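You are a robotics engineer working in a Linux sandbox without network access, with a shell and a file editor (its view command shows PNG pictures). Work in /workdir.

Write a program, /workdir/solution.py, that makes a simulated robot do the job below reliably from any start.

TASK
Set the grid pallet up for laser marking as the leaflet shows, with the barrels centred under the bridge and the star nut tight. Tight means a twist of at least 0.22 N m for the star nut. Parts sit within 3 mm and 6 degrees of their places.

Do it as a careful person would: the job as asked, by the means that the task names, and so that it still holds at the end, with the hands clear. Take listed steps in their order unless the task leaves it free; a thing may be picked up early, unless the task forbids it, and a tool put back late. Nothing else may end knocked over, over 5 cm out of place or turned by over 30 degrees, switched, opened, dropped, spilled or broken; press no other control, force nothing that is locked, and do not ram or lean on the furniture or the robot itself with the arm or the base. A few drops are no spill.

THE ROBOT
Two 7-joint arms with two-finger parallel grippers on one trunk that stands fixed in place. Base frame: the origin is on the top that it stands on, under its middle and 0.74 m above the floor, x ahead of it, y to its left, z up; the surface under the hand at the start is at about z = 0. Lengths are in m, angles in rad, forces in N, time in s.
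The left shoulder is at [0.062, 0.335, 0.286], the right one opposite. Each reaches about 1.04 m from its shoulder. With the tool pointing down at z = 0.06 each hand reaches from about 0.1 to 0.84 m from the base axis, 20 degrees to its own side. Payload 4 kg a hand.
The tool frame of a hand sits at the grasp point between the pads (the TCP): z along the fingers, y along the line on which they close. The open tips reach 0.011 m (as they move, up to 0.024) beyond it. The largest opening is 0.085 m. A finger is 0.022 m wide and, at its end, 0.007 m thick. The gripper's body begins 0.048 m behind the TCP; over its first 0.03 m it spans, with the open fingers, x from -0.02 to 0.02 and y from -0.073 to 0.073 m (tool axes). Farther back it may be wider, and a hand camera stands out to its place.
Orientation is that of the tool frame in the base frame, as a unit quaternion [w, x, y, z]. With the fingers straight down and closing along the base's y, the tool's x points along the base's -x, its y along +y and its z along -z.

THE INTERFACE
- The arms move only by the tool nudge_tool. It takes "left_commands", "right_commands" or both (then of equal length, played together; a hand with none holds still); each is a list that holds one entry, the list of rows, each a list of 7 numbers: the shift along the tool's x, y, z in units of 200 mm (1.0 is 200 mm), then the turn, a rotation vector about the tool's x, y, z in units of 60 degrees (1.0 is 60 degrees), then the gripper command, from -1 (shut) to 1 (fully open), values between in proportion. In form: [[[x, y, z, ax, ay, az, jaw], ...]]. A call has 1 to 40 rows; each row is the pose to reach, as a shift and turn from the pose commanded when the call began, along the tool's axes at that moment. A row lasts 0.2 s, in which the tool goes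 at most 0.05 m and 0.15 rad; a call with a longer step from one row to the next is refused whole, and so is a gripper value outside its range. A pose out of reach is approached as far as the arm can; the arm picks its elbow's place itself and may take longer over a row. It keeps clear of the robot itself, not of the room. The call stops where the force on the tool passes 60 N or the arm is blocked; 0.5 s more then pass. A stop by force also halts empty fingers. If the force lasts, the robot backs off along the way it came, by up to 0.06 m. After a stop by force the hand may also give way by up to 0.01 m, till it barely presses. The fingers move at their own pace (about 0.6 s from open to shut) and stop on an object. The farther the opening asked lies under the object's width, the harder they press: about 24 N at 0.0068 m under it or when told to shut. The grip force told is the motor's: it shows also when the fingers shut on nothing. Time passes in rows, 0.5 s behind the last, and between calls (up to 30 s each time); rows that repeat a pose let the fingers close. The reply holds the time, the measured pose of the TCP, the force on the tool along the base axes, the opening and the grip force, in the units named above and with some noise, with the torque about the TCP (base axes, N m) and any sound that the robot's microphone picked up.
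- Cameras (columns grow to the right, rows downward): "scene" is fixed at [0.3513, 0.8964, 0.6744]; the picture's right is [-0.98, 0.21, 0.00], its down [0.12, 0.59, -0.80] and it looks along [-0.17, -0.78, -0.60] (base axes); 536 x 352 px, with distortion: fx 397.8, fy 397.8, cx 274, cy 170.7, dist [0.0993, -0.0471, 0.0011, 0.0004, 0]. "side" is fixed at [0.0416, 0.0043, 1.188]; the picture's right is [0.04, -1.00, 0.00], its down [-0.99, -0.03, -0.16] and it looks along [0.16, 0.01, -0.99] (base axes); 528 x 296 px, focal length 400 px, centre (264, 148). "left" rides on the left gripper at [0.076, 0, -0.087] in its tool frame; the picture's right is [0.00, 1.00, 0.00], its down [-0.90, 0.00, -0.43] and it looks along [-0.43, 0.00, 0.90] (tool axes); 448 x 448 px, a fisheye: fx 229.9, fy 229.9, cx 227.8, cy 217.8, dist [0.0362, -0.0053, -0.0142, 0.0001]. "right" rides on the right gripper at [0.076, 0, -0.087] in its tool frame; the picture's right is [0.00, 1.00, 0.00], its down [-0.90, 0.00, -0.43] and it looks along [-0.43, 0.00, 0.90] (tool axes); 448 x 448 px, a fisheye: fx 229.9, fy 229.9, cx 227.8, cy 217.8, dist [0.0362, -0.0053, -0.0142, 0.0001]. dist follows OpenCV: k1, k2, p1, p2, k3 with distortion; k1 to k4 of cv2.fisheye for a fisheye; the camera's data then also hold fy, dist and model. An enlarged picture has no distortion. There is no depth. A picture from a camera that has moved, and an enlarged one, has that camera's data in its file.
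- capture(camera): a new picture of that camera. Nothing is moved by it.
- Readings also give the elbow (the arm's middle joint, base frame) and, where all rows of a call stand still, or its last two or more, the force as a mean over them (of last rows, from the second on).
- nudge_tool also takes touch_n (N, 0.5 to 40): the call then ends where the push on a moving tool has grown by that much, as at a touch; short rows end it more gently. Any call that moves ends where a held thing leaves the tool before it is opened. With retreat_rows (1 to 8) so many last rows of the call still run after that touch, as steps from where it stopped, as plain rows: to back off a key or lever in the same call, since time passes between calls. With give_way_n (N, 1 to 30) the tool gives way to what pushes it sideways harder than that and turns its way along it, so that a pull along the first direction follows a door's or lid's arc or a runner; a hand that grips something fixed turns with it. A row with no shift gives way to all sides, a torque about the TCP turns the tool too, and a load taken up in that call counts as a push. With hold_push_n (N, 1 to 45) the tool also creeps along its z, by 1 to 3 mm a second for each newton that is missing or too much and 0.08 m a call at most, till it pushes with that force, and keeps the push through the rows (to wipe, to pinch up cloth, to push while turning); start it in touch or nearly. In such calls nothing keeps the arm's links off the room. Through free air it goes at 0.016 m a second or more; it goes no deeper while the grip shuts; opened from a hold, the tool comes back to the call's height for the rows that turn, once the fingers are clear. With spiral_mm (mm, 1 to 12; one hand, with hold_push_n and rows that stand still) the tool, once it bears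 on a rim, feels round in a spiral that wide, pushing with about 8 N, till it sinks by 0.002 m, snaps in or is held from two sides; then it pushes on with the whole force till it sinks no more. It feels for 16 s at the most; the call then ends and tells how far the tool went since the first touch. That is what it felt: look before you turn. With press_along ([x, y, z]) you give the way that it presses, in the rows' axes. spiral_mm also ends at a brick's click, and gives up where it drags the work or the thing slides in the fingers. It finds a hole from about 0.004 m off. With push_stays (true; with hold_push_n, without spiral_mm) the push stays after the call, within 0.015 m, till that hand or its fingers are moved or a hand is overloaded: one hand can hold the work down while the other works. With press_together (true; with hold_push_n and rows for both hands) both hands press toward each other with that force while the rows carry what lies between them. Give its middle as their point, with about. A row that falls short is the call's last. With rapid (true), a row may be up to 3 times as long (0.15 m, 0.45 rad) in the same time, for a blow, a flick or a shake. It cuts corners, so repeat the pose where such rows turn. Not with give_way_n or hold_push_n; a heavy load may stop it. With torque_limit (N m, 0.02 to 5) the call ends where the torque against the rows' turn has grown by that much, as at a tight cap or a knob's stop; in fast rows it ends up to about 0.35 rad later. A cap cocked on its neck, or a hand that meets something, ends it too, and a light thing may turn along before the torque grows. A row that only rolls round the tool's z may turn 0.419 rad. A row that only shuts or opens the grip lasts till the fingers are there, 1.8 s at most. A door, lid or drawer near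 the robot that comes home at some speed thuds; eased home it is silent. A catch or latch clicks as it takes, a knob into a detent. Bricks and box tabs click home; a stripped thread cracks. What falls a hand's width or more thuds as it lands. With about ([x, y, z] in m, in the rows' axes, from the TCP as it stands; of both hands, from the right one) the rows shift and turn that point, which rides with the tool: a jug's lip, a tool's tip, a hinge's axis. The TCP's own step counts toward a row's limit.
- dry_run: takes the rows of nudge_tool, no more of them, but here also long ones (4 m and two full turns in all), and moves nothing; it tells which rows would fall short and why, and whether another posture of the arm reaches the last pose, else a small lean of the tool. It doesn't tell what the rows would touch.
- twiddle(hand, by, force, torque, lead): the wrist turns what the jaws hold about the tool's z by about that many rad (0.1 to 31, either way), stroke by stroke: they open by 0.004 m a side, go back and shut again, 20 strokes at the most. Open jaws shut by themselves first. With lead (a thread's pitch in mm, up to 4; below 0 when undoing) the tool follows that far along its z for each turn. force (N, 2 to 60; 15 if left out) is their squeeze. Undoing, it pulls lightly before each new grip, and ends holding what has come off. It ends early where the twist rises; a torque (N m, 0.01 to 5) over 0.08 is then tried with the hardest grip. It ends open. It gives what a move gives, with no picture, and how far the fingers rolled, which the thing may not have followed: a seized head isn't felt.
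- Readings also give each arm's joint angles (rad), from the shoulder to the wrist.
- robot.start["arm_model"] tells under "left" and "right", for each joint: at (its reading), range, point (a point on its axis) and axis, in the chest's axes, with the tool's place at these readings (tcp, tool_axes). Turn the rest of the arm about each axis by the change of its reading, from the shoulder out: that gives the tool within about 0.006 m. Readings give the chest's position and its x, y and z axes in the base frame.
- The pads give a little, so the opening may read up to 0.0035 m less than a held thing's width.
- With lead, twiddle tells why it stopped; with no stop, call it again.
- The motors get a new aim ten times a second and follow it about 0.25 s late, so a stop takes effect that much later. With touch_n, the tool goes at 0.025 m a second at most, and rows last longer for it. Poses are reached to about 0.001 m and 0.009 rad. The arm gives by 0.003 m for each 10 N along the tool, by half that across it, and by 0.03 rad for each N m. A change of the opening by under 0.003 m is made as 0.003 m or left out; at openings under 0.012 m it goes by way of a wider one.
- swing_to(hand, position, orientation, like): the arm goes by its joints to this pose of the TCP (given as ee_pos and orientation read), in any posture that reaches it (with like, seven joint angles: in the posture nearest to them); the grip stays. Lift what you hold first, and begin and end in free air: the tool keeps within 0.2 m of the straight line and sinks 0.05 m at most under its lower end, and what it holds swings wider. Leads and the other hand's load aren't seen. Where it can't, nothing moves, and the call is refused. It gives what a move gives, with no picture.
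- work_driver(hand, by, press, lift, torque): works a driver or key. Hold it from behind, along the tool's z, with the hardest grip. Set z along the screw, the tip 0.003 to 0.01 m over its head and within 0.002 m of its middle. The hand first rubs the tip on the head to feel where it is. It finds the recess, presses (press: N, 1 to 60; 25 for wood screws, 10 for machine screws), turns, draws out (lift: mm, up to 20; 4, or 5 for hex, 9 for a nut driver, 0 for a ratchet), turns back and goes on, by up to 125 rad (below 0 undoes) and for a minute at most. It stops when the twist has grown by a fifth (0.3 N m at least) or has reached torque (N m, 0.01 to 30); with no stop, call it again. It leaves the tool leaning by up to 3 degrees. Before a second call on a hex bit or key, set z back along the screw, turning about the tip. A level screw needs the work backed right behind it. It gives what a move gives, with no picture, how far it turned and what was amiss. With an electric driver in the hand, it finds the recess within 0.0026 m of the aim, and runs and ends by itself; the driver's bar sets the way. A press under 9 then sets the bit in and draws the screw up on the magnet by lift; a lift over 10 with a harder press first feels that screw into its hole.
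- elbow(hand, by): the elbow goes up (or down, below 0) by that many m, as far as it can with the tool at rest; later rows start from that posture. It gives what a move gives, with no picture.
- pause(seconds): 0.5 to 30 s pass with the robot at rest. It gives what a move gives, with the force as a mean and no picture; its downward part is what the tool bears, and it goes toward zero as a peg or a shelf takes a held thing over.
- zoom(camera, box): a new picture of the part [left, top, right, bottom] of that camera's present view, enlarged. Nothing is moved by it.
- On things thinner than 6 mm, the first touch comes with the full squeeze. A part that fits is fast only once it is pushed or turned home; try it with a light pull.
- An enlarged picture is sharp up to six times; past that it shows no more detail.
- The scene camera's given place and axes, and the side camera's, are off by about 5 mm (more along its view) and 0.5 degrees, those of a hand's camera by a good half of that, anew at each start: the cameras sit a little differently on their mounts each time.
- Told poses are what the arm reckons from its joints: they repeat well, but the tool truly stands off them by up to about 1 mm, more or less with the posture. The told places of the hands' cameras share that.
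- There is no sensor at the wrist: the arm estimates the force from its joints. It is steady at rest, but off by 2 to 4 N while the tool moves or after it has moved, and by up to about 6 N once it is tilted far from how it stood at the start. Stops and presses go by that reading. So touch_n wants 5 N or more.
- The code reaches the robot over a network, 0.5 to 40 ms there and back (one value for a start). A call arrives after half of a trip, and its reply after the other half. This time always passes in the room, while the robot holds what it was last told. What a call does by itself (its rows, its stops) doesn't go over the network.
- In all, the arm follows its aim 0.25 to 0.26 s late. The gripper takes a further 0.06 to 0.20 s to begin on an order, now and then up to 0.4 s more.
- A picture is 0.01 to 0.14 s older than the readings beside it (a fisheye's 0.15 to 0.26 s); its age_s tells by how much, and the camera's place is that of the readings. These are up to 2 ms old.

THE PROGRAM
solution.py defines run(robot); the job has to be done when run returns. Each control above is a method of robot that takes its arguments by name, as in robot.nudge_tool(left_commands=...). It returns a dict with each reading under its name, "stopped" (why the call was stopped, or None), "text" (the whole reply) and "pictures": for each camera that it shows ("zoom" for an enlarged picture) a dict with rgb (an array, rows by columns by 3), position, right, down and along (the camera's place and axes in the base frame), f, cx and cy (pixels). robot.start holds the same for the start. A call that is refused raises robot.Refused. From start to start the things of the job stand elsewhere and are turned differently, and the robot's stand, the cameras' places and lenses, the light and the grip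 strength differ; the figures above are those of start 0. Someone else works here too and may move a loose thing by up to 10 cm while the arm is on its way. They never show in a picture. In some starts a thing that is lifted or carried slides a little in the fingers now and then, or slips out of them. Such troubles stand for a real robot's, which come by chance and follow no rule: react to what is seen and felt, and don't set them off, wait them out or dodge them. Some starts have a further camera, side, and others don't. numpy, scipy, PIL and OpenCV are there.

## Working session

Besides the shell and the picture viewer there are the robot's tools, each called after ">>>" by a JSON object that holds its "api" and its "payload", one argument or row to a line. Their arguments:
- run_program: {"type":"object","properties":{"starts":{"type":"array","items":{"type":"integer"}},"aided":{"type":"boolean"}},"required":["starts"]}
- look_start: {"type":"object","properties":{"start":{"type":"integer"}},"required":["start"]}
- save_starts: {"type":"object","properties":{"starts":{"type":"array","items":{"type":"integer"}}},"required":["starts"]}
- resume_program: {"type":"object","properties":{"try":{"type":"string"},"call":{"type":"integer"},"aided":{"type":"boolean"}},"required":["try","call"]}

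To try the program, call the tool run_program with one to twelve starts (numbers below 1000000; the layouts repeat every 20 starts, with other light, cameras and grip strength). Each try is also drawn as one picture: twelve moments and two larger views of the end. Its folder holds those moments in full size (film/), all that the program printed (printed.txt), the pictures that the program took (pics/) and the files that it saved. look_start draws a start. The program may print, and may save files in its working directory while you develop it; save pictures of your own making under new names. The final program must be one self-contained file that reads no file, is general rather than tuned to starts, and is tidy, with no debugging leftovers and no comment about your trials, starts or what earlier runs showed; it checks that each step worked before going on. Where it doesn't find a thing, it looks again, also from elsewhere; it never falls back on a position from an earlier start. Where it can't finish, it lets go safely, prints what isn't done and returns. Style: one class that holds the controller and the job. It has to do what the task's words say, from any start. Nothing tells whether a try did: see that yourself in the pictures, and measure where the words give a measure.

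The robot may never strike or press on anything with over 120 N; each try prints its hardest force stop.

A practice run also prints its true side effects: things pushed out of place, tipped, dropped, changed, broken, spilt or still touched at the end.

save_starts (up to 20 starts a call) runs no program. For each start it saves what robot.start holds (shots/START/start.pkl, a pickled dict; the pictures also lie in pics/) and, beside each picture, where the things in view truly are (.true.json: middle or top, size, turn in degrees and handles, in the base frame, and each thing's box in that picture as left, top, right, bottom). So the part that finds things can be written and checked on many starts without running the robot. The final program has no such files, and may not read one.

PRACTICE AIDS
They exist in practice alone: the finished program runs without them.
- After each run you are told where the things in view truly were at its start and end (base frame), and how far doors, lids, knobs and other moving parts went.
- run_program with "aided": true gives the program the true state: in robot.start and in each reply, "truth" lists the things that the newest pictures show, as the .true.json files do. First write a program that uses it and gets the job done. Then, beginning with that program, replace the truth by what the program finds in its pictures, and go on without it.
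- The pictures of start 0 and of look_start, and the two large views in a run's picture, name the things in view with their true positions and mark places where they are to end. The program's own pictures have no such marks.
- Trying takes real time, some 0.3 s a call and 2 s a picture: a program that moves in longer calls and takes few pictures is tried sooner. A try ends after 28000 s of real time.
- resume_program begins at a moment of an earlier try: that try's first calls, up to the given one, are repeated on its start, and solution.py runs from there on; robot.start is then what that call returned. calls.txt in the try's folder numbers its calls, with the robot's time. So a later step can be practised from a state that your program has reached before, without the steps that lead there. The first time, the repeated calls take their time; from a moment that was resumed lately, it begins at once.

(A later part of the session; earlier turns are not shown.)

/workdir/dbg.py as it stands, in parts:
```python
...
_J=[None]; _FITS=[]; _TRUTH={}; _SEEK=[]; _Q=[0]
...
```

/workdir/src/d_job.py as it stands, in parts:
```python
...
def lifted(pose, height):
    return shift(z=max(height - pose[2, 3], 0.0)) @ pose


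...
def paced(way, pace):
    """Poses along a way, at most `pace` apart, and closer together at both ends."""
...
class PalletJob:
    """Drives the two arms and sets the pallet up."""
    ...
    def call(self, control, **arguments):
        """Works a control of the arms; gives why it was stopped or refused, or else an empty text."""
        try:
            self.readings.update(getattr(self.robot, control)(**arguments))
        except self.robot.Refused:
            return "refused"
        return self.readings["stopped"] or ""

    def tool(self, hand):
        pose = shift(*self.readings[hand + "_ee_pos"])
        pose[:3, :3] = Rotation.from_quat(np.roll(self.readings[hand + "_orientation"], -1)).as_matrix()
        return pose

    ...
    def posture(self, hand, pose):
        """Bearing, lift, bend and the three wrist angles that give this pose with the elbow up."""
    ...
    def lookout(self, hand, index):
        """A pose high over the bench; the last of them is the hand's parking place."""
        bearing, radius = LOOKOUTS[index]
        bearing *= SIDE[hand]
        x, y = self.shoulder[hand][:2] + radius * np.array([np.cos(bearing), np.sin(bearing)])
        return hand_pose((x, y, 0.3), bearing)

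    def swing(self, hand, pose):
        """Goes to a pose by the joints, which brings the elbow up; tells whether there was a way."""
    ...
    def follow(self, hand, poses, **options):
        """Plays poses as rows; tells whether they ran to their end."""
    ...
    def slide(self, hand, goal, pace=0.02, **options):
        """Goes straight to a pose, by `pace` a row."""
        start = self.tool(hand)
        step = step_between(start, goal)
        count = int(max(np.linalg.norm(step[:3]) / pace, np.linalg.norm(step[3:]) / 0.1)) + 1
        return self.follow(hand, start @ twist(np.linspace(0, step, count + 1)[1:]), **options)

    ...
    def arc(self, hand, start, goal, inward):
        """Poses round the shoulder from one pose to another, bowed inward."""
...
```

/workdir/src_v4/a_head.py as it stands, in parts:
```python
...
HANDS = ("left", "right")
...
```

```bash
cd /workdir && sed -n 470,600p src/d_job.py; cat dbg.py; cat build.sh lg.sh
```

```text
        if again and share > 0.28 and np.hypot(*(middle - point)[:2]) > 0.02:
            return self.identify(kind, middle, [pose], False)
        return share, pose

    def seek(self, kind, pictures, centre, reach, hint=None):
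        """Looks closely at the likeliest places of a missing part in these pictures, and lists it."""
        def near(a, b):
            return np.hypot(*(a - b)[:2]) < 0.02

        rests = [shift(z=height) @ rest for rest in kind.rests for height in {0, kind.stand, 0.02, 0.04}
                 if apply(rest, kind.middle)[2] < 0.025]
        found = [(score + 0.3 * mat_round(pictures, kind, pose) ** 4, apply(pose, kind.middle), pose)
                 for score, pose in search(pictures, kind, rests, centre, reach) if self.vacant(kind, pose)]
        places = []
        for score, point, _ in sorted(found + [(0.6, hint, None)], key=lambda place: -place[0]):
            if point is not None and not any(near(point, other) for _, other in places):
                doubts = sum(sought is kind and near(point, other) for sought, other in self.doubts)
                places.append((score - 0.15 * doubts, point))
        best = 0.36, None
        for _, point in sorted(places, key=lambda place: -place[0])[:5]:
            self.doubts.append((kind, point))
            guesses = [pose for _, middle, pose in found if near(point, middle)][:6]
            best = max(best, self.identify(kind, point, guesses), key=lambda option: option[0])
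            if best[0] > 0.45:
                break
        if best[1] is not None:
            self.things.insert(0, loose_part(kind, best[1]))
            self.things[0].sure = best[0] > 0.45

    def lose(self, thing, point=None):
        """Strikes a part from the list and looks for it where it was thought to be and round a point."""
        self.things = [other for other in self.things if other is not thing]
        point = middle_of(thing) if point is None else point
        self.seek(thing.kind, self.look_about(point, CRUISE), point[:2], (0.18, 0.18), middle_of(thing))

    def measure(self, thing, pictures, span=0.008):
        """Tells whether the pictures show a part about where it was thought to lie, and corrects that."""
        pose, share = refit(self.screened(pictures, middle_of(thing), thing), thing.kind, thing.pose, span)
        if share > 0.4:
            thing.pose = pose
        return share > 0.4

    def examine(self, thing):
        """Measures a part from three sides."""
        points = around(thing.kind, thing.pose)
        return self.measure(thing, self.look_about(middle_of(thing), CRUISE, points), WIDELY)

    # -------------------------------------------------------------------------------- planning

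    def cost(self, hand, pose, width, openings, obstacles):
        """How awkward it is to take or leave a part at this pose, and the best opening for it."""
        way = [pose, shift(z=0.012) @ pose, shift(z=0.035) @ pose, hover(pose),
               lifted(pose, CRUISE), lifted(hover(pose), CRUISE)]
        room = min(self.joint_room(hand, pose) for pose in way[:1] + way[3:])
        if room < 0 or pose[2, 3] + tip_reach(width) * pose[2, 2] - 0.011 * abs(pose[2, 0]) < 0.0005:
            return np.inf, None
        best, shut = (np.inf, None), self.gaps(hand, way[:1], hand_balls(width), obstacles)
        for rank, extra in enumerate(openings):
            opening = min(width + extra, OPEN)
            gaps = np.minimum(self.gaps(hand, way, hand_balls(opening), obstacles), shut)
            crowding = (np.clip(1 - gaps / 0.01, 0, 1) ** 2).sum() + 3000 * max(-gaps.min(), 0)
            best = min(best, (crowding + 0.4 * rank, opening))
            if crowding < 0.4 or shut.min() < -0.005:
                break
        return best[0] + max(1 - room / 0.4, 0) ** 2, best[1]

    def grips(self, thing, jaws, leans):
        """Ways to hold a part: (cost for being lopsided, tool pose, that pose on the part, width)."""
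        kind, up = thing.kind, thing.pose[2, :3]
        shifts = [(aside, higher) for aside, higher in SHIFTS if higher < 0.003 or not kind.rounding]
        for rank, way in enumerate(jaws):
            spots = [spot for spot in way.spots if thing.turns or spot[2] == way.spots[0][2]]
            for axis in way.axes[np.abs(way.axes @ up) < (0.1 if thing.flat else 0.72)]:
                pose = levelled(kind, thing.pose, up - (axis @ up) * axis)
                from_part, (x, y, _) = np.linalg.inv(pose), pose[:3, :3] @ axis
                for spot, lean, (aside, higher) in itertools.product(spots, leans, shifts):
                    point = apply(pose, spot) + aside * np.array([-y, x, 0])
                    point[2] = (max(point[2] - 0.006, 0.0008) + higher
                                + 0.006 * np.cos(lean) + 0.011 * abs(np.sin(lean)))
                    tool = hand_pose(point, np.arctan2(x, -y), lean)
                    tool = tool @ shift(z=0.006 - tip_reach(way.width))
                    grip = from_part @ tool
                    cost = (3 * abs(lean) + 40 * abs(spot[0]) + 150 * higher + 300 * abs(aside)
                            + 6 * abs(axis @ up) + 0.5 * rank + (500 * shallow(kind, grip, way.width)) ** 2)
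                    yield cost, tool, grip, way.width

    def best_release(self, hand, grip, width, goals, obstacles):
        """The cheapest of these poses to bring a part to that is held so: (cost, pose)."""
        best = np.inf, None
        for goal in upright_for(grip, goals):
            pose = goal @ grip
            cost = 0.1 * abs(self.posture(hand, pose)[5]) + abs(lean_of(pose))
            if cost < best[0]:
                cost += self.cost(hand, pose, width, (0.012, 0.006), obstacles)[0]
                best = min(best, (cost, goal), key=lambda option: option[0])
        return best

    def plan(self, thing, goals, jaws, leans=LEANS):
        """The cheapest way to move a part to one of the goals, which are given for each hand."""
        obstacles = {hand: self.obstacles(hand, but=thing) for hand in HANDS}
        body = packed(boxes_of(thing.kind, np.eye(4)))
        best, limit = SimpleNamespace(cost=HOPELESS), HOPELESS
        for lopsided, pose, grip, width in sorted(self.grips(thing, jaws, leans), key=lambda grip: grip[0]):
            if lopsided > limit:
                break
            palm = np.array([ball for ball in hand_balls(width) if ball[3] > 0.015])
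            if (not len(upright_for(grip, goals["left"]))
                    or (box_distance(apply(grip, palm[:, :3]), body).min(axis=1) < palm[:, 3]).any()):
                continue
            for hand in HANDS:
                cost, opening = self.cost(hand, pose, width, (0.02, 0.012, 0.006), obstacles[hand])
                away = step_between(self.tool(hand), hover(pose))
                cost += lopsided + 0.5 * min(np.linalg.norm(away[:3]), 0.6) + 0.1 * np.linalg.norm(away[3:])
                if cost < best.cost:
                    leaving, goal = self.best_release(hand, grip, width, goals[hand], obstacles[hand])
                    if cost + leaving < best.cost:
                        best = SimpleNamespace(cost=cost + leaving, hand=hand, pick=pose, grip=grip,
                                               width=width, opening=opening, goal=goal, step=None)
                        limit = (lopsided + best.cost) / 2
        return best

    def free_spots(self, hand, thing, turns):
        """Poses on the bare mat, easy to get at, for a part that is so many turns from upright."""
        kind = thing.kind
        points = np.array([(x, self.centre[1] + y, 0.015)
                           for x in np.arange(0.12, 0.53, 0.02) for y in np.arange(-0.46, 0.47, 0.02)])
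        room = box_distance(points, self.obstacles(hand, but=thing)).min(axis=1) - max(kind.half)
        reach = np.abs(np.hypot(*(points - self.shoulder[hand])[:, :2].T) - 0.44)
        merit = (np.minimum(room, 0.06) - np.maximum(reach - 0.14, 0)
                 - 0.05 * np.hypot(*(points - middle_of(thing))[:, :2].T))
        spot, yaws = points[merit.argmax()], np.arange(0, 6.28, np.pi / 8)

# ===== dev only
import pickle as _pk, time as _tm, sys as _sys
np.set_printoptions(precision=1,suppress=True,linewidth=200)
_J=[None]; _FITS=[]; _TRUTH={}; _SEEK=[]; _Q=[0]
_F=open('log.txt','w')
def _log(*a): print('%6.1f'%_J[0].readings['clock'],*a,file=_F,flush=True)
def _yaw(P): return np.degrees(heading(P))
def _desc(k,P): return '%s yaw %.1f tilt %.1f'%(apply(P,k.middle)*1e3,_yaw(P),np.degrees(np.arccos(np.clip(P[2,2],-1,1))))
def _true(k,P,tr):
    tr=[t for t in tr or [] if t['name']==k.name]
    if not tr: return ''
    t=min(tr,key=lambda t:np.linalg.norm(apply(P,k.middle)-t['centre']))
    return '| true %s yaw %s tilt %s'%(np.array(t['centre'])*1e3,t['yaw'],t['tilt'])
def _pk1(p): return dict(data=p.data,pose=p.pose,gain=_J[0].gain[p.hand],blinds=p.blinds,hand=p.hand)
_fit0=fit
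def fit(pictures,kind,guess,frame,span,trust):
    P,sh=_fit0(pictures,kind,guess,frame,span,trust)
    if _Q[0]: return P,sh
    st=step_between(frame,P@np.linalg.inv(guess)@frame)*1e3
    _log('   fit#%d'%len(_FITS),kind.name[-6:],'x%d'%len(pictures) if len(pictures)>1 else '','share %.2f'%sh,'step',st,'' if kind is PALLET else _desc(kind,P)+_true(kind,P,_TRUTH.get('t')))
    _FITS.append(dict(_pk1(pictures[0]),all=[_pk1(p) for p in pictures],kind=kind.name,guess=guess,frame=frame,span=span,trust=trust,P=P,share=sh,truth=_TRUTH.get('t'),clock=_J[0].readings['clock']))
    return P,sh
_loc0=locate
def locate(pictures,kind,centre,solid):
    _Q[0]=1; P,sh=_loc0(pictures,kind,centre,solid); _Q[0]=0
    _log('   locate#%d'%len(_FITS),kind.name[-6:],'at',centre*1e3,'share %.2f'%sh,_desc(kind,P)+_true(kind,P,_TRUTH.get('t')))
    _FITS.append(dict(_pk1(pictures[0]),all=[_pk1(p) for p in pictures],kind=kind.name,centre=centre,solid=solid,P=P,share=sh,truth=_TRUTH.get('t'),clock=_J[0].readings['clock']))
    return P,sh
class _R:
    def __init__(s,r): s.r=r; s.start=r.start; s.Refused=r.Refused
    def __getattr__(s,n):
        def f(**kw):
            try: r=getattr(s.r,n)(**kw)
            except s.r.Refused as x: _log('REFUSED',n,str(x)[:200]); raise
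            if n=='swing_to' and r['stopped']: _log('SWINGSTOP',r['stopped'][:200])
            if r.get('truth') and n in('zoom','capture'): _TRUTH['t']=r['truth']['things'] if isinstance(r['truth'],dict) else r['truth']
            o={k:v for k,v in kw.items() if 'commands' not in k and k not in('position','orientation','like')}
            if n=='twiddle' or 'spiral_mm' in kw: h=kw.get('hand') or ('left' if 'left_commands' in kw else 'right'); _log('  ',n,np.array(r[h+'_ee_pos'])*1e3,'F',r[h+'_wrist_force'],'w %.1f'%(r[h+'_width']*1e3),(r['stopped'] or '')[:75],[(k[-14:],v) for k,v in r.items() if 'since' in k or 'rolled' in k or 'sound' in k])
            elif n=='nudge_tool' and (r['stopped'] or 'touch_n' in kw or 'sound' in r['text'].lower()):
                h='left' if 'left_commands' in kw else 'right'
                _log('   nudge',o,'->',(r['stopped'] or '').replace('stopped in ','').replace('the force on the tool changed by as much as was asked','TOUCH').split(';')[0],np.array(r[h+'_ee_pos'])*1e3,'F',r[h+'_wrist_force'],'w %.1f'%(r[h+'_width']*1e3),[l for l in r['text'].split('\n') if 'sound' in l.lower()] or '')
            return r
        return f
def _wrap(name,after,before=None):
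    f0=getattr(PalletJob,name)
    def f(s,*a,**k):
        if before: before(s,a)
        t=_tm.process_time(); r=f0(s,*a,**k); after(s,a,k,r,_tm.process_time()-t); return r
    setattr(PalletJob,name,f)
def _parts(s): return ' '.join('%s%s%s'%(x.kind.name.split()[-1][:2],np.int32(middle_of(x)*1e3),'' if not x.turns and x.flat else 'T%d%s'%(x.turns,'' if x.flat else 't')) for x in s.things if not x.placed)
_wrap('next_move',lambda s,a,k,r,t:_log('  NOPLAN',a[0].kind.name) if r is None else _log('  plan',a[0].kind.name,'FINAL' if r.step else 'DETOUR %s'%(r.goal[:2,3]*1e3),'cost %.1f'%r.cost,r.hand,'lean %.2f>%.2f'%(lean_of(r.pick),lean_of(r.goal@r.grip)),'w %d open %d'%(r.width*1e3,r.opening*1e3),'grip',r.grip[:3,3]*1e3,'q7 %.1f'%s.posture(r.hand,r.pick)[5],'%.1f'%s.posture(r.hand,r.goal@r.grip)[5],'cpu %.1f'%t))
_wrap('find_bench',lambda s,a,k,r,t:_log('parts',_parts(s)))
def _sk(s,a): _SEEK.append(dict(kind=a[0].name,pics=[_pk1(p) for p in a[1]],centre=a[2],reach=a[3],truth=_TRUTH.get('t'),boxes=s.on_bench(),out=s.keep_out+s.tall,pallet=s.pallet,clock=s.readings['clock'])); _log('SEEK#%d'%(len(_SEEK)-1),a[0].name,'truth',[(np.int32(np.array(t['centre'])*1e3).tolist(),t['yaw'],t['tilt']) for t in _TRUTH.get('t') or [] if t['name']==a[0].name])
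_wrap('seek',lambda s,a,k,r,t:_log('   sought',_parts(s)[:60]),_sk)
_wrap('travel',lambda s,a,k,r,t:(r and np.linalg.norm(s.elbow(a[0],a[1])-s.readings[a[0]+'_elbow'])<0.2) or _log('  TRAVEL',a[0],r,step_between(s.tool(a[0]),a[1])*1e3,'elbow z %.2f off %.2f'%(s.readings[a[0]+'_elbow'][2],np.linalg.norm(s.elbow(a[0],a[1])-s.readings[a[0]+'_elbow']))))
_wrap('settle',lambda s,a,k,r,t:_log('   settle',step_between(s.tool(a[0]),a[1])*1e3))
_wrap('lower',lambda s,a,k,r,t:_log('   lower left %.1f'%(r*1e3)))
_wrap('set_jaws',lambda s,a,k,r,t:_log('   jaws %.1f -> %.1f'%(a[1]*1e3,s.readings[a[0]+'_width']*1e3),'N',s.readings[a[0]+'_finger_force']))
_wrap('work_on',lambda s,a,k,r,t:a[0].thing and _log('PUT',a[0].kind.name,'tries',a[0].tries))
_wrap('recover',lambda s,a,k,r,t:0,lambda s,a:_log('SLIP',s.held.kind.name,'tool',s.tool(a[0])[:3,3]*1e3))
_wrap('lose',lambda s,a,k,r,t:0,lambda s,a:_log('LOST',a[0].kind.name,'at',middle_of(a[0])*1e3))
_wrap('lay_aside',lambda s,a,k,r,t:0,lambda s,a:_log('ASIDE',s.held.kind.name))
_wrap('review',lambda s,a,k,r,t:0,lambda s,a:_log('REVIEW'))
_wrap('tighten',lambda s,a,k,r,t:0,lambda s,a:_log('   seat z %.1f'%((s.held.pose[2,3]+(s.tool(a[0])-s.tool(a[0])@np.linalg.inv(s.held.grip))[2,3])*1e3)))
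def _dump(): _pk.dump(_FITS,open('fits.pkl','wb')); _pk.dump(_SEEK,open('seek.pkl','wb'))
def run(robot):
    j=PalletJob(_R(robot)); _J[0]=j
    try: j.run()
    except Exception:
        import traceback; traceback.print_exc(file=_sys.stdout)
    _dump()
#!/bin/bash
cd /workdir; cat src/a_head.py src/b_parts.py src/c_vision.py src/d_job.py > solution.py
[ "$1" = final ] || cat dbg.py $1 >> solution.py
python3 -c "import ast;ast.parse(open('solution.py').read())"; wc -l solution.py
#!/bin/bash
# lg.sh run from to
f=$(ls /workdir/runs/$1/log.txt); awk -v a=${2:-0} -v b=${3:-99999} '$1+0>=a && $1+0<=b' $f | grep -v -E "settle|jaws|lower left" | sed -E "s/ +/ /g; s/\[ /[/g; s/\{'touch_n': ([0-9]+)\}/t\1/; s/ \((left|right) hand\)//; s/ t [0-9.]+$//" | cut -c1-${4:-210}
```

```bash
cd /workdir && ls runs/029_start227 runs/029_start227/film; sed -n 180,215p runs/029_start227/calls.txt | cut -c1-260; ./lg.sh 029_start227 0 900 | grep -v "pallet share" | grep -n -E "vee|TRAVEL|REFUSED|ASIDE" | head -30
```

```text
runs/029_start227:
calls.txt
film
film.png
fits.pkl
log.txt
pics
printed.txt
seek.pkl
solution.py

runs/029_start227/film:
00_0s.png
01_30s.png
02_70s.png
03_109s.png
04_154s.png
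05_193s.png
06_282s.png
07_349s.png
08_482s.png
09_603s.png
10_793s.png
11_859s.png
180 292.6 s nudge_tool
181 293.4 s nudge_tool
182 296.1 s nudge_tool
183 297.2 s nudge_tool
184 298.5 s nudge_tool
185 299.4 s nudge_tool
186 300.4 s pause
187 300.4 s zoom
188 307.2 s nudge_tool
189 311.6 s nudge_tool
190 312.6 s pause
191 312.7 s zoom
192 314.4 s nudge_tool
193 317.1 s nudge_tool
194 318.5 s nudge_tool
195 319.5 s pause
196 319.5 s zoom
197 320.8 s nudge_tool
198 326.6 s nudge_tool
199 327.9 s nudge_tool
200 329.3 s nudge_tool
201 330.2 s nudge_tool
202 331.4 s nudge_tool
203 336.9 s nudge_tool
204 337.9 s pause
205 337.9 s zoom
206 338.9 s nudge_tool
207 341.1 s nudge_tool
208 342.2 s nudge_tool
209 343.5 s nudge_tool
210 344.4 s nudge_tool
211 345.4 s pause
212 345.4 s zoom
213 346.7 s nudge_tool
214 347.7 s pause
215 347.7 s zoom
33: 247.0 TRAVEL right True [1.3 0.2 -1.2 -3.3 -6.4 -4.2] elbow z 0.55 off 0.22
49: 300.4 plan vee block FINAL cost 1.1 left lean -0.00>-0.00 w 40 open 60 grip [0. 0. 29.2] q7 -1.8 0.7 cpu 0.1
51: 312.6 plan vee block FINAL cost 0.8 left lean -0.00>0.00 w 40 open 60 grip [-0. 0. 29.2] q7 -1.8 0.7 cpu 0.1
54: 330.2 REFUSED swing_to it found no way there; nothing moved
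55: 330.2 TRAVEL left False [60.5 33.2 136.3 2.8 -2.2 455.1] elbow z 0.58 off 0.24
56: 330.2 ASIDE vee block
57: 336.9 TRAVEL left True [-1.3 -2.1 -1.4 5.2 -1.6 -6.2] elbow z 0.51 off 0.22
61: 345.4 plan vee block FINAL cost 0.8 left lean -0.00>0.00 w 40 open 60 grip [-0. 0. 29.2] q7 -0.1 0.7 cpu 0.1
62: 346.7 TRAVEL left True [-0.1 -0.5 -0.7 -3.5 -2.8 -1.5] elbow z 0.54 off 0.22
64: 347.7 plan vee block FINAL cost 0.8 left lean -0.00>0.00 w 40 open 60 grip [-0. 0. 29.2] q7 -0.1 0.7 cpu 0.1
67: 364.6 REFUSED swing_to it found no way there; nothing moved
68: 364.6 TRAVEL left False [65. 24.9 135.6 -0.2 -7.9 205.7] elbow z 0.57 off 0.25
69: 364.6 ASIDE vee block
73: 379.9 plan vee block FINAL cost 0.8 left lean -0.00>0.00 w 40 open 60 grip [-0. 0. 29.2] q7 -0.1 0.7 cpu 0.1
75: 382.2 plan vee block FINAL cost 0.8 left lean -0.00>0.00 w 40 open 60 grip [-0. 0. 29.2] q7 -0.1 0.7 cpu 0.1
78: 400.2 REFUSED swing_to it found no way there; nothing moved
79: 400.2 TRAVEL left False [61.7 26.5 136.8 -7.3 -9.4 202.8] elbow z 0.58 off 0.24
80: 400.2 ASIDE vee block
81: 406.9 TRAVEL left True [-0.4 1. 0.5 -4.3 0.2 -2.9] elbow z 0.53 off 0.20
85: 415.5 plan vee block FINAL cost 0.8 left lean -0.00>0.00 w 40 open 60 grip [-0. -0. 29.2] q7 -0.1 0.7 cpu 0.1
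86: 416.8 TRAVEL left True [-0.2 -0.5 0.1 5.5 3.1 1.9] elbow z 0.55 off 0.20
88: 417.8 plan vee block FINAL cost 0.8 left lean -0.00>0.00 w 40 open 60 grip [-0. 0. 29.2] q7 -0.1 0.7 cpu 0.1
91: 434.2 REFUSED swing_to it found no way there; nothing moved
92: 434.2 TRAVEL left False [66.4 26.8 135.9 -1.7 -2.5 217.2] elbow z 0.57 off 0.25
93: 434.2 ASIDE vee block
97: 449.7 plan vee block FINAL cost 0.8 left lean -0.00>0.00 w 40 open 60 grip [-0. -0. 29.2] q7 -0.1 0.7 cpu 0.1
99: 452.0 plan vee block FINAL cost 0.8 left lean -0.00>0.00 w 40 open 60 grip [-0. 0. 29.2] q7 -0.1 0.7 cpu 0.1
102: 469.4 REFUSED swing_to it found no way there; nothing moved
103: 469.4 TRAVEL left False [67.7 24.6 136.1 0.8 -3.6 220.8] elbow z 0.57 off 0.25
104: 469.4 ASIDE vee block
```

```bash
cd /workdir && cat src/a_head.py src/b_parts.py
```

```text
"""Set the grid pallet up for laser marking, in the order of the leaflet.

Four pins go into the ringed holes, the vee block onto the red pins and the nest onto the blue
ones, the tag into the nest, the barrels into the vees, the bridge onto the stud, and the star nut
is screwed down on it.

The hand cameras are calibrated on the pallet's hole grid. Each part is found by its shape, measured
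again in the fingers just above its place, set down by touch and looked at afterwards.
Lengths are in m and angles in rad; a pose is a 4 x 4 matrix.
"""
import itertools
from types import SimpleNamespace

import cv2
import numpy as np
from scipy import ndimage
from scipy.optimize import least_squares
from scipy.spatial import ConvexHull
from scipy.spatial.transform import Rotation

MM = 0.001
HANDS = ("left", "right")
SIDE = {"left": 1, "right": -1}
OTHER = {"left": "right", "right": "left"}


# ------------------------------------------------------------------------------------ geometry

def shift(x=0.0, y=0.0, z=0.0):
    pose = np.eye(4)
    pose[:3, 3] = x, y, z
    return pose


def turn(axis, angle):
    i, j = {"x": (1, 2), "y": (2, 0), "z": (0, 1)}[axis]
    pose = np.eye(4)
    pose[i, i] = pose[j, j] = np.cos(angle)
    pose[j, i], pose[i, j] = np.sin(angle), -np.sin(angle)
    return pose


def twist(step):
    """Pose of a shift and a rotation vector; several steps give several poses."""
    step = np.asarray(step, float)
    pose = np.broadcast_to(np.eye(4), step.shape[:-1] + (4, 4)).copy()
    pose[..., :3, :3] = Rotation.from_rotvec(step[..., 3:]).as_matrix()
    pose[..., :3, 3] = step[..., :3]
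    return pose


def step_between(start, end):
    """Shift and rotation vector from one pose to another, in the axes of the first."""
    pose = np.linalg.inv(start) @ end
    return np.r_[pose[:3, 3], Rotation.from_matrix(pose[:3, :3]).as_rotvec()]


def apply(pose, points):
    return np.asarray(points, float) @ pose[:3, :3].T + pose[:3, 3]


def heading(pose):
    return np.arctan2(pose[1, 0], pose[0, 0])


def apart(a, b):
    """Distance of two poses as seen from above."""
    return np.hypot(*(a[:2, 3] - b[:2, 3]))


def hand_pose(point, yaw, lean=0.0):
    """Fingers down at a point, the camera on the side `yaw`; `lean` lowers the camera's side."""
    return shift(*point) @ turn("z", yaw) @ turn("y", lean) @ turn("x", np.pi)


def tip_reach(width):
    """How far the finger tips stand beyond the TCP at this opening."""
    return 0.024 - 0.057 + np.sqrt(0.057 ** 2 - (width / 2 - 0.0058) ** 2)


def packed(boxes):
    """Boxes, each a pose, half sizes and a rounding added to these, as three arrays."""
    return tuple(np.array(column) for column in zip(*boxes))


def box_distance(points, boxes):
    """Distance of each point to each of the packed boxes; below 0 inside."""
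    poses, halves, roundings = boxes
    beyond = np.abs((points - poses[:, None, :3, 3]) @ poses[:, :3, :3]) - halves[:, None]
    outside = np.sqrt((np.maximum(beyond, 0) ** 2).sum(axis=2))
    return (outside + np.minimum(beyond.max(axis=2), 0)).T - roundings


def rod(start, end, radius):
    """A capsule as a box for box_distance."""
    start, end = np.array(start, float), np.array(end, float)
    pose = shift(*(start + end) / 2)
    pose[:3, :3] = Rotation.align_vectors([end - start], [[0, 0, 1]])[0].as_matrix()
    return pose, (0, 0, np.linalg.norm(end - start) / 2), radius


def finger_boxes(tool, width):
    """The fingers and the gripper's body as boxes that block its camera's view."""
    tip, half = tip_reach(width), width / 2
    boxes = [(tool @ shift(z=-0.075), (0.02, 0.073, 0.027), 0.0)]
    for side in (1, -1):
        boxes += [(tool @ shift(0, side * (half + 0.007), tip - 0.04), (0.011, 0.0065, 0.04), 0.0),
                  (tool @ shift(0, side * (half + 0.025), tip - 0.06), (0.018, 0.02, 0.02), 0.0)]
    return boxes


def hand_balls(width):
    """Balls (x, y, z, radius) in the tool frame that fill the gripper, its camera and the wrist."""
    tip, half = tip_reach(width), width / 2
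    finger = [(x, half + 0.003, tip - 0.003, 0.003) for x in (-0.008, 0, 0.008)]
    finger += [(x, half + 0.0065, tip - z, 0.0065)
               for x in (-0.005, 0.005) for z in (0.013, 0.023, 0.033)]
    finger += [(x, half + 0.016, tip - 0.052, 0.012) for x in (-0.005, 0.005)]
    finger += [(0, 0.034 + half / 2, -0.047, 0.018), (0, 0.052, -0.067, 0.021),
               (0.06, 0.03, -0.153, 0.025)]
    middle = [(0, 0, -0.072, 0.024), (-0.045, 0, -0.1, 0.022), (0.08, 0, -0.1, 0.021)]
    middle += [(0, 0, -z, 0.042) for z in (0.12, 0.16, 0.2, 0.25)]
    return np.vstack([finger, np.array(finger) * (1, -1, 1, 1), middle])


# --------------------------------------------------------------------------------------- parts

def brick(x0, x1, y, z0, z1):
    """Corners of a box, given in mm, that reaches y to either side."""
    return np.array(list(itertools.product((x0, x1), (-y, y), (z0, z1)))) * MM


def circle(radius, z, x=0.0, y=0.0):
    """Points of a level circle, given in mm."""
    angle = np.linspace(0, 2 * np.pi, 24, endpoint=False)
    return np.c_[x + radius * np.cos(angle), y + radius * np.sin(angle), np.full(24, z)] * MM


def lathed(*rings, x=0.0, y=0.0):
    """An upright round body from its rings (radius, z), given in mm."""
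    return np.vstack([circle(radius, z, x, y) for radius, z in rings])


def bore(radius, x):
    """The two rims of a hole through a block that is 20 mm high."""
    return [circle(radius, 20, x), circle(radius, 0, x)[::-1]]


def both_ends(*solids):
    return [solid * (sign, 1, 1) for solid in solids for sign in (1, -1)]


def shape(name, solids, rims, colour, rests=(), period=np.pi, roll=2 * np.pi, **more):
    """A thing as convex solids and as rims: circles that run anticlockwise when they are in view.

    colour is the map of colour_maps that shows it; period and roll are the turns about z and x
    after which it looks the same. rests are its other ways to lie, each with the quarter turns that
    bring it upright. jaws are the ways in which the pads hold it, the usual one first, and stand
    is the height at which its holder bears it.
    """
    corners = np.vstack(solids)
    low, high = corners.min(axis=0), corners.max(axis=0)
    middle = (low + high) / 2
    poses = [pose @ shift(*-middle) for pose in [np.eye(4)] + [pose for pose, _ in rests]]
    same = [turn("z", yaw) @ turn("x", angle) for yaw in np.arange(0, 6.28, period)
            for angle in np.arange(0, 6.28, roll)]
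    return SimpleNamespace(
        name=name, solids=solids, rims=rims, colour=colour, corners=corners, middle=middle,
        half=(high - low) / 2, period=period, same=shift(*middle) @ np.array(same) @ shift(*-middle),
        rests=[shift(z=-apply(pose, corners)[:, 2].min()) @ pose for pose in poses],
        turns=[0] + [turns for _, turns in rests], coloured=colour in ("red", "blue", "yellow", "knob"),
        **{"rounding": 0.0, "axle": None, "stand": 0.0, **more})


def jaw(axes, width, offsets, heights):
    """The lines on which the pads can close, their opening and the spots for their middle, in mm."""
    spots = [(sign * offset * MM, 0, height * MM) for height in heights for offset in offsets
             for sign in ((1, -1) if offset else (1,))]
    return SimpleNamespace(axes=np.vstack([axes, np.negative(axes)]), width=width * MM, spots=spots)


def spokes(count, first=0.0):
    angle = first + np.arange(count) * np.pi / count
    return np.c_[np.cos(angle), np.sin(angle), np.zeros(count)]


def boxes_of(kind, pose):
    """A thing as boxes for box_distance."""
    solids = [kind.corners] if kind.rounding else kind.solids
    return [(pose @ shift(*(solid.min(axis=0) + solid.max(axis=0)) / 2),
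             np.ptp(solid, axis=0) / 2 - kind.rounding, kind.rounding) for solid in solids]


def levelled(kind, pose, up):
    """A pose turned about the part's middle, by the least angle, so that a direction points up."""
    axis = np.cross(pose[:3, :3] @ up / np.linalg.norm(up), Z)
    sine, middle = np.linalg.norm(axis) + 1e-12, apply(pose, kind.middle)
    return shift(*middle) @ twist([0, 0, 0, *axis * np.arcsin(sine) / sine]) @ shift(*-middle) @ pose


def bottom_of(kind, pose):
    return apply(pose, kind.corners)[:, 2].min()


def on_end(kind, pose):
    """Whether a round part stands on one of its ends."""
    return kind.axle is not None and abs(pose[2, :3] @ kind.axle) > 0.9


def loose_part(kind, pose):
    """A part that lies at this pose: how far it is from upright, and whether it lies flat."""
    poses = pose @ kind.same
    match = poses[:, 2, :3] @ np.array(kind.rests)[:, 2, :3].T
    index, rest = np.unravel_index(match.argmax(), match.shape)
    pose, level = poses[index], levelled(kind, poses[index], kind.rests[rest][2, :3])
    change = (level - pose)[:3, :3] @ (np.diag(kind.half) if kind.axle is None else kind.axle * kind.half)
    flat = np.abs(change).max() < 0.002
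    if flat:
        sink = min(np.subtract((0, TOP, kind.stand), bottom_of(kind, level)), key=abs)
        pose = shift(z=sink if abs(sink) < 0.003 else 0) @ level
    return SimpleNamespace(kind=kind, pose=pose, turns=kind.turns[rest], flat=flat,
                           placed=False, sure=False)


GRID = np.array(list(itertools.product(np.arange(-60, 61, 40), np.arange(-100, 101, 40))))
TOP = 0.02                      # height of the pallet's face
STUD_TOP = 0.085
SOCKET = 0.012                  # depth of its holes
HOLES = np.c_[GRID * MM, np.full(len(GRID), TOP)]
X, Y, Z = np.eye(3)
LYING, ON_SIDE, OVER = turn("y", np.pi / 2), turn("x", np.pi / 2), turn("x", np.pi)
TUMBLED = [(LYING, 1), (ON_SIDE, 2), (OVER, 2)]

PALLET = shape("pallet", [brick(-92, 92, 130, 0, 20), brick(-12, 12, 152, 0, 9)],
               [circle(6.2, 20, *at) for at in GRID], "metal")
LEAFLET = shape("leaflet", [brick(0, 40, 210, 0, 1)], [], "sheet")
RACK = shape("pin rack", [brick(-85, 85, 15, 0, 13)], [], "grey")
TRAY = shape("tray", [brick(-108, 108, 30, 0, 5)], [], "sheet")
PIN = shape("locating pin", [lathed((4.65, 0), (6, 1.4), (6, 28.6), (4.65, 30))],
            [circle(4.65, 30), circle(6, 28.6), circle(4.65, 0)[::-1], circle(6, 1.4)[::-1]],
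            "steel", [(LYING, 1)], np.pi / 8, np.pi, rounding=0.004, axle=Z,
            jaws=[jaw(spokes(8), 12, [0], [24, 18, 12, 6]), jaw(Z, 30, [0], [15])])
VEE = shape("vee block",
            [brick(-74, 74, 20, 0, 20)] + both_ends(
                np.vstack([brick(19, 30, 20, 19, 20), brick(19, 22, 20, 27, 28)]),
                np.vstack([brick(30, 41, 20, 19, 20), brick(38, 41, 20, 27, 28)])),
            bore(6.5, -60) + bore(5, 0) + bore(6.5, 60), "red", TUMBLED,
            jaws=[jaw(Y, 40, [0, 15, 30, 55], [11]), jaw(Z, 20, [0, 60], [10])])
NEST = shape("plate nest",
             [brick(-50, 50, 19, 0, 20)] + both_ends(
                 brick(49.5, 59.5, 29.5, 0, 22), brick(56, 59.5, 29.5, 0, 26.4),
                 brick(50, 56, 1.5, 0, 26.4) + (0, 0.028, 0),
                 brick(50, 56, 1.5, 0, 26.4) - (0, 0.028, 0)),
             bore(6.5, -40) + bore(6.5, 40), "blue", TUMBLED,
             jaws=[jaw(Y, 38, [0, 20, 32], [11]), jaw(Z, 20, [0, 25], [10])])
TAG = shape("blank tag", [brick(-55, 55, 25, 0, 3)], [], "yellow", roll=np.pi, stand=0.014,
            jaws=[jaw(Y, 50, [0, 20, 35], [1])])
BARREL = shape("sensor barrel", [apply(LYING, lathed((8, -35), (9, -34), (9, 34), (8, 35)))],
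               [apply(LYING, circle(8, 35)), apply(LYING, circle(8, -35)[::-1])],
               "steel", [(LYING, 1)], roll=np.pi / 8, rounding=0.007, axle=X, stand=0.009,
               jaws=[jaw(spokes(8)[:, ::-1], 18, [0, 10, 18, 26], [0]), jaw(X, 70, [0], [0])])
BRIDGE = shape("clamp bridge", [brick(-47, 47, 10, 9, 19)] + both_ends(brick(40, 47, 10, 0, 10)),
               [circle(4.8, 19), brick(-47, 47, 10, 19, 19)[[0, 4, 6, 2]]], "dark", TUMBLED,
               jaws=[jaw(Y, 20, [0, 15, 30], [13]), jaw(Z, 10, [0, 24], [14])])
NUT = shape("star nut",
            [lathed((9, 0), (9, 11)), lathed((12.5, 10), (12.5, 24), (11.3, 25))] + [
                lathed((4.6, 10), (6, 11.4), (6, 22.6), (4.6, 24),
                       x=13 * np.cos(at), y=13 * np.sin(at))
                for at in np.arange(6) * np.pi / 3],
            [], "knob", [(turn("z", np.pi / 2) @ ON_SIDE, 1), (OVER, 2)], np.pi / 3, rounding=0.01,
            jaws=[jaw(spokes(3, np.pi / 6), 34.5, [0], [15]), jaw(spokes(3), 38, [0], [15]),
                  jaw(Z, 25, [0], [12.5])])
KIT = [(VEE, 1), (NEST, 1), (TAG, 1), (NUT, 1), (BARREL, 2), (BRIDGE, 1), (PIN, 4)]
```

```bash
cd /workdir && cp -r src src_v5 && cat > solution.py <<'E'
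import numpy as np
def run(robot):
    s=robot.start
    print(s['text'][:3000])
    print(s['stopped'])
    for h in ('left','right'):
        print(h,[ (j['at'],j['range']) if isinstance(j,dict) else j for j in ([] )])
    m=s.get('arm_model')
    if m: print(m['left'].keys(), m['left'].get('range'))
E
./lg.sh 029_start227 0 340 | grep -v "pallet share" | tail -32
```

```text
 207.6 PUT locating pin tries 2
 207.6 plan locating pin FINAL cost 4.7 left lean 0.70>0.70 w 12 open 32 grip [4.4 10.7 43.4] q7 -0.0 0.3 cpu 1.0
 217.8 fit#23 ng pin share 0.06 step [7.5 7.8 -0. 0. 0. 0. ] [97.5 395.8 15. ] yaw -11.2 tilt 0.0
 217.8 LOST locating pin at [90. 388. 15.]
 233.6 SEEK#0 locating pin truth []
 247.0 TRAVEL right True [1.3 0.2 -1.2 -3.3 -6.4 -4.2] elbow z 0.55 off 0.22
 259.3 locate#24 ng pin at [136. 354. 15.] share 0.10 [127.5 387.2 17. ] yaw -47.8 tilt 5.3
 259.3 fit#25 ng pin share 0.00 step [0. -0. 0. 0. -0. 0.] [136.9 353.1 16. ] yaw -11.2 tilt 0.2
 259.3 fit#26 ng pin share 0.87 step [0.1 0.1 -0. 0.5 -1.1 0.3] [137. 353.1 15.9] yaw -11.2 tilt 0.2
 259.3 fit#27 ng pin share 0.89 step [-0.5 -0.2 -0.1 2.3 -1.7 0.1] [136.4 352.9 15.9] yaw -11.2 tilt 0.3
 259.3 fit#28 ng pin x3 share 0.59 step [0.9 -0.9 1. 2.6 3.2 0. ] [136.9 353.1 16. ] yaw -11.2 tilt 0.2
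 259.3 sought pi[136 353 14] bl[556 306 14] ne[392 320 13] ta[290 -253
 259.3 plan locating pin FINAL cost 3.0 right lean 0.60>0.60 w 12 open 32 grip [10.2 0. 44. ] q7 1.2 -0.5 cpu 1.0
 268.6 fit#29 ng pin share 0.76 step [-0.3 0.1 0.1 -0.1 -0.4 -0. ] [136.5 353.2 15.1] yaw -11.2 tilt 0.0
 268.6 plan locating pin FINAL cost 2.8 right lean 0.60>0.60 w 12 open 32 grip [10.2 -0. 44. ] q7 1.2 -0.5 cpu 0.7
 273.3 nudge t8 -> [146.1 350.7 44. ] F [-0.2, -0.9, -1.7] w 32.0 
 277.5 fit#30 ng pin share 0.34 step [-1.2 -0.6 0. 1.2 -0. -0.1] [135.3 352.9 15.1] yaw -11.3 tilt 0.1
 289.0 fit#31 ng pin share 0.43 step [0.2 -0.2 0.3 1.1 -12. 0. ] [308.6 60.5 55.8] yaw 112.5 tilt 0.8
 293.4 nudge t6 -> row 11: TOUCH [306.1 69.6 51.5] F [2.7, -0.5, 2.1] w 11.6 
 300.4 fit#33 ng pin share 0.44 step [-0. -0.4 0. -0.1 -0. -0. ] [310. 59.7 23.3] yaw 112.5 tilt 0.0
 300.4 PUT locating pin tries 3
 300.4 plan vee block FINAL cost 1.1 left lean -0.00>-0.00 w 40 open 60 grip [0. 0. 29.2] q7 -1.8 0.7 cpu 0.1
 312.6 fit#34 block share 0.85 step [-0.2 1.6 -0.1 0.4 0.1 -46.4] [555.8 307.6 13.9] yaw -80.2 tilt 0.0
 312.6 plan vee block FINAL cost 0.8 left lean -0.00>0.00 w 40 open 60 grip [-0. 0. 29.2] q7 -1.8 0.7 cpu 0.1
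 314.4 nudge t8 -> [556.4 308. 29.1] F [-0.4, -0.7, 1.9] w 60.0 
 319.5 fit#35 block share 0.85 step [-0.2 -0.1 -0. -0. 0.2 0.5] [555.9 307.4 13.9] yaw -80.2 tilt 0.0
 330.2 REFUSED swing_to it found no way there; nothing moved
 330.2 TRAVEL left False [60.5 33.2 136.3 2.8 -2.2 455.1] elbow z 0.58 off 0.24
 330.2 ASIDE vee block
 336.9 TRAVEL left True [-1.3 -2.1 -1.4 5.2 -1.6 -6.2] elbow z 0.51 off 0.22
 337.9 fit#36 block share 0.86 step [0.1 0. 0. -0. 3.7 -1.7] [522.1 456.6 37.6] yaw -158.0 tilt 0.3
 338.9 nudge t6 -> row 8: TOUCH [519.9 458.1 28.9] F [0.5, -0.3, -0.8] w 40.0 
```

>>> {"api": "resume_program", "payload": {
  "try": "029_start227",
  "call": 198
}}

```text
start 227: the program ran to its end; ended at 327 s after 0 calls; force stops 0; side effects: mp vee is still touched; picture: runs/030_start227/film.png
truly, at the start (base frame, m): locating pin middle [0.309, 0.173, 0.015], turned 19.0 degrees; locating pin middle [0.137, 0.354, 0.015], turned 156.0 degrees; locating pin middle [0.334, 0.264, 0.015], turned 72.0 degrees; locating pin middle [0.259, 0.153, 0.015], turned -112.0 degrees; sensor barrel middle [0.29, -0.347, 0.018], turned -90.0 degrees; sensor barrel middle [0.29, -0.399, 0.018], turned -90.0 degrees; plate nest middle [0.39, 0.321, 0.013], turned 88.0 degrees; vee block middle [0.555, 0.308, 0.014], turned -80.0 degrees; blank tag middle [0.29, -0.253, 0.016], turned -90.0 degrees; clamp bridge middle [0.454, -0.431, 0.01], turned -13.0 degrees; star nut middle [0.179, -0.264, 0.013], turned 17.0 degrees; leaflet middle [0.583, -0.064, 0.133], turned -102.0 degrees
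truly, at the end (base frame, m): locating pin middle [0.39, 0.02, 0.023], turned 120.0 degrees; locating pin middle [0.31, 0.06, 0.023], turned -81.0 degrees; locating pin middle [0.31, -0.02, 0.023], turned 83.0 degrees; locating pin middle [0.39, -0.1, 0.023], turned -168.0 degrees; sensor barrel middle [0.29, -0.347, 0.018], turned -90.0 degrees; sensor barrel middle [0.29, -0.399, 0.018], turned -90.0 degrees; plate nest middle [0.39, 0.321, 0.013], turned 88.0 degrees; vee block middle [0.392, 0.038, 0.121], turned 120.0 degrees; blank tag middle [0.29, -0.253, 0.016], turned -90.0 degrees; clamp bridge middle [0.454, -0.431, 0.01], turned -13.0 degrees; star nut middle [0.179, -0.264, 0.013], turned 17.0 degrees; leaflet middle [0.583, -0.064, 0.133], turned -102.0 degrees
clock: 326.6
left_ee_pos: [0.3924, 0.0383, 0.1356]
left_orientation: [0.0, 0.864, -0.504, 0.001]
left_wrist_force: [0.3, 0.3, -3.0]
left_torque: [0.01, 0.09, -0.01]
left_width: 0.04
left_finger_force: 20.9
left_joint angles: [3.061, -1.11, 1.592, 1.808, 1.127, 1.447, -0.639]
left_elbow: [0.4339, 0.348, 0.478]
left hand out of reach, approached as far as the arm can: row 25 (row 25: joint 1 at its end (1 is at the shoulder); short by 0.004 m and 0.035 rad)
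right_ee_pos: [0.197, -0.5978, 0.2981]
right_orientation: [-0.002, 0.854, -0.52, 0.001]
right_wrist_force: [2.1, -1.0, 1.4]
right_torque: [0.25, 0.39, -0.13]
right_width: 0.042
right_finger_force: 0.1
right_joint angles: [-0.991, 0.002, 0.119, 1.888, -0.005, 1.25, 0.016]
right_elbow: [0.0562, -0.334, 0.707]
left joints allow a turn about the tool's z of: [3.665, -2.443]
chest position: [0.0001, -0.0, 0.2859]
chest axes: [[1.0, 0.0, -0.0001], [0.0, 1.0, 0.0], [0.0001, 0.0, 1.0]]
None
left []
right []
dict_keys(['at', 'range', 'point', 'axis', 'slides', 'tcp', 'tool_axes']) [[-3.05433, 3.05433], [-2.19911, 2.19911], [-3.05433, 3.05433], [0.03491, 2.53073], [-3.05433, 3.05433], [-2.04204, 2.04204], [-3.05433, 3.05433]]
```

```bash
cd /workdir && cat > x_post.py <<'E'

def run(robot):
    class W:
        def __init__(s,r):
            s.r=r; s.Refused=r.Refused; s.start=dict(r.start)
            s.start['pictures']={h:r.capture(camera=h)['pictures'][h] for h in HANDS}
        def __getattr__(s,n): return getattr(s.r,n)
    j=PalletJob(W(robot)); _J[0]=j
    h='left'; j.opening[h]=0.0
    def show(t,r=None):
        print(t,r,np.round(j.tool(h)[:3,3],3),'q',j.readings[h+'_joint angles'],'model',np.round(j.posture(h,j.tool(h)),2).tolist(),'elbow',j.readings[h+'_elbow'],'t',j.readings['clock'],[l for l in j.readings['text'].split('\n') if 'reach' in l])
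    np.set_printoptions(precision=3)
    show('start')
    show('up',j.slide(h,lifted(j.tool(h),0.3)))
    show('swing here',j.swing(h,j.tool(h)))
    show('elbow',j.call('elbow',hand=h,by=0.3))
    show('swing here',j.swing(h,j.tool(h)))
    show('travel',j.follow(h,paced(j.arc(h,j.tool(h),j.lookout(h,-1),0)[:1]+[lifted(p,0.3) for p in j.arc(h,j.tool(h),j.lookout(h,-1),0)[1:]],0.03)))
    show('swing here',j.swing(h,j.tool(h)))
E
./build.sh x_post.py
```

```text
1572 solution.py
```

>>> {"api": "resume_program", "payload": {
  "try": "029_start227",
  "call": 198
}}

```text
start 227: the program ran to its end; ended at 342 s after 8 calls; force stops 0; side effects: mp vee is still touched; picture: runs/031_start227/film.png
truly, at the start (base frame, m): locating pin middle [0.309, 0.173, 0.015], turned 19.0 degrees; locating pin middle [0.137, 0.354, 0.015], turned 156.0 degrees; locating pin middle [0.334, 0.264, 0.015], turned 72.0 degrees; locating pin middle [0.259, 0.153, 0.015], turned -112.0 degrees; sensor barrel middle [0.29, -0.347, 0.018], turned -90.0 degrees; sensor barrel middle [0.29, -0.399, 0.018], turned -90.0 degrees; plate nest middle [0.39, 0.321, 0.013], turned 88.0 degrees; vee block middle [0.555, 0.308, 0.014], turned -80.0 degrees; blank tag middle [0.29, -0.253, 0.016], turned -90.0 degrees; clamp bridge middle [0.454, -0.431, 0.01], turned -13.0 degrees; star nut middle [0.179, -0.264, 0.013], turned 17.0 degrees; leaflet middle [0.583, -0.064, 0.133], turned -102.0 degrees
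truly, at the end (base frame, m): locating pin middle [0.39, 0.02, 0.023], turned 120.0 degrees; locating pin middle [0.31, 0.06, 0.023], turned -81.0 degrees; locating pin middle [0.31, -0.02, 0.023], turned 83.0 degrees; locating pin middle [0.39, -0.1, 0.023], turned -168.0 degrees; sensor barrel middle [0.29, -0.347, 0.018], turned -90.0 degrees; sensor barrel middle [0.29, -0.399, 0.018], turned -90.0 degrees; plate nest middle [0.39, 0.321, 0.013], turned 88.0 degrees; vee block middle [0.195, 0.598, 0.285], turned -117.0 degrees; blank tag middle [0.29, -0.253, 0.016], turned -90.0 degrees; clamp bridge middle [0.454, -0.431, 0.01], turned -13.0 degrees; star nut middle [0.179, -0.264, 0.013], turned 17.0 degrees
start None [0.392 0.038 0.136] q [3.061, -1.11, 1.592, 1.808, 1.127, 1.447, -0.639] model [-0.72, 0.51, 1.78, 0.0, 0.85, 0.34] elbow [0.4339, 0.348, 0.478] t 326.6 ['left hand out of reach, approached as far as the arm can: row 25 (row 25: joint 1 at its end (1 is at the shoulder); short by 0.004 m and 0.035 rad)']
up True [0.392 0.038 0.3  ] q [3.053, -0.888, 1.422, 1.506, 0.89, 1.724, -0.461] model [-0.72, 0.33, 1.48, 0.0, 1.33, 0.34] elbow [0.3822, 0.3481, 0.5561] t 329.0 []
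swing here False [0.392 0.038 0.3  ] q [3.053, -0.888, 1.422, 1.506, 0.89, 1.724, -0.461] model [-0.72, 0.33, 1.48, 0.0, 1.33, 0.34] elbow [0.3822, 0.3481, 0.5561] t 329.0 []
elbow  [0.392 0.038 0.3  ] q [3.06, -0.593, 1.847, 1.51, 0.574, 1.466, -0.161] model [-0.72, 0.33, 1.48, 0.0, 1.33, 0.34] elbow [0.2911, 0.3349, 0.6379] t 330.6 ['left hand out of reach, approached as far as the arm can: row 1']
swing here False [0.392 0.038 0.3  ] q [3.06, -0.593, 1.847, 1.51, 0.574, 1.466, -0.161] model [-0.72, 0.33, 1.48, 0.0, 1.33, 0.34] elbow [0.2911, 0.3349, 0.6379] t 330.6 ['left hand out of reach, approached as far as the arm can: row 1']
travel True [0.196 0.597 0.3  ] q [0.869, 0.058, 2.087, 1.911, -0.052, 1.26, 0.133] model [1.1, 0.0, 1.88, 0.0, 1.26, 0.0] elbow [0.09, 0.3173, 0.7059] t 336.3 []
swing here True [0.195 0.598 0.3  ] q [-0.328, -0.023, 0.775, 1.902, 0.016, 1.257, -0.002] model [1.1, 0.0, 1.88, 0.0, 1.26, 0.0] elbow [0.053, 0.3349, 0.7071] t 342.4 []
```

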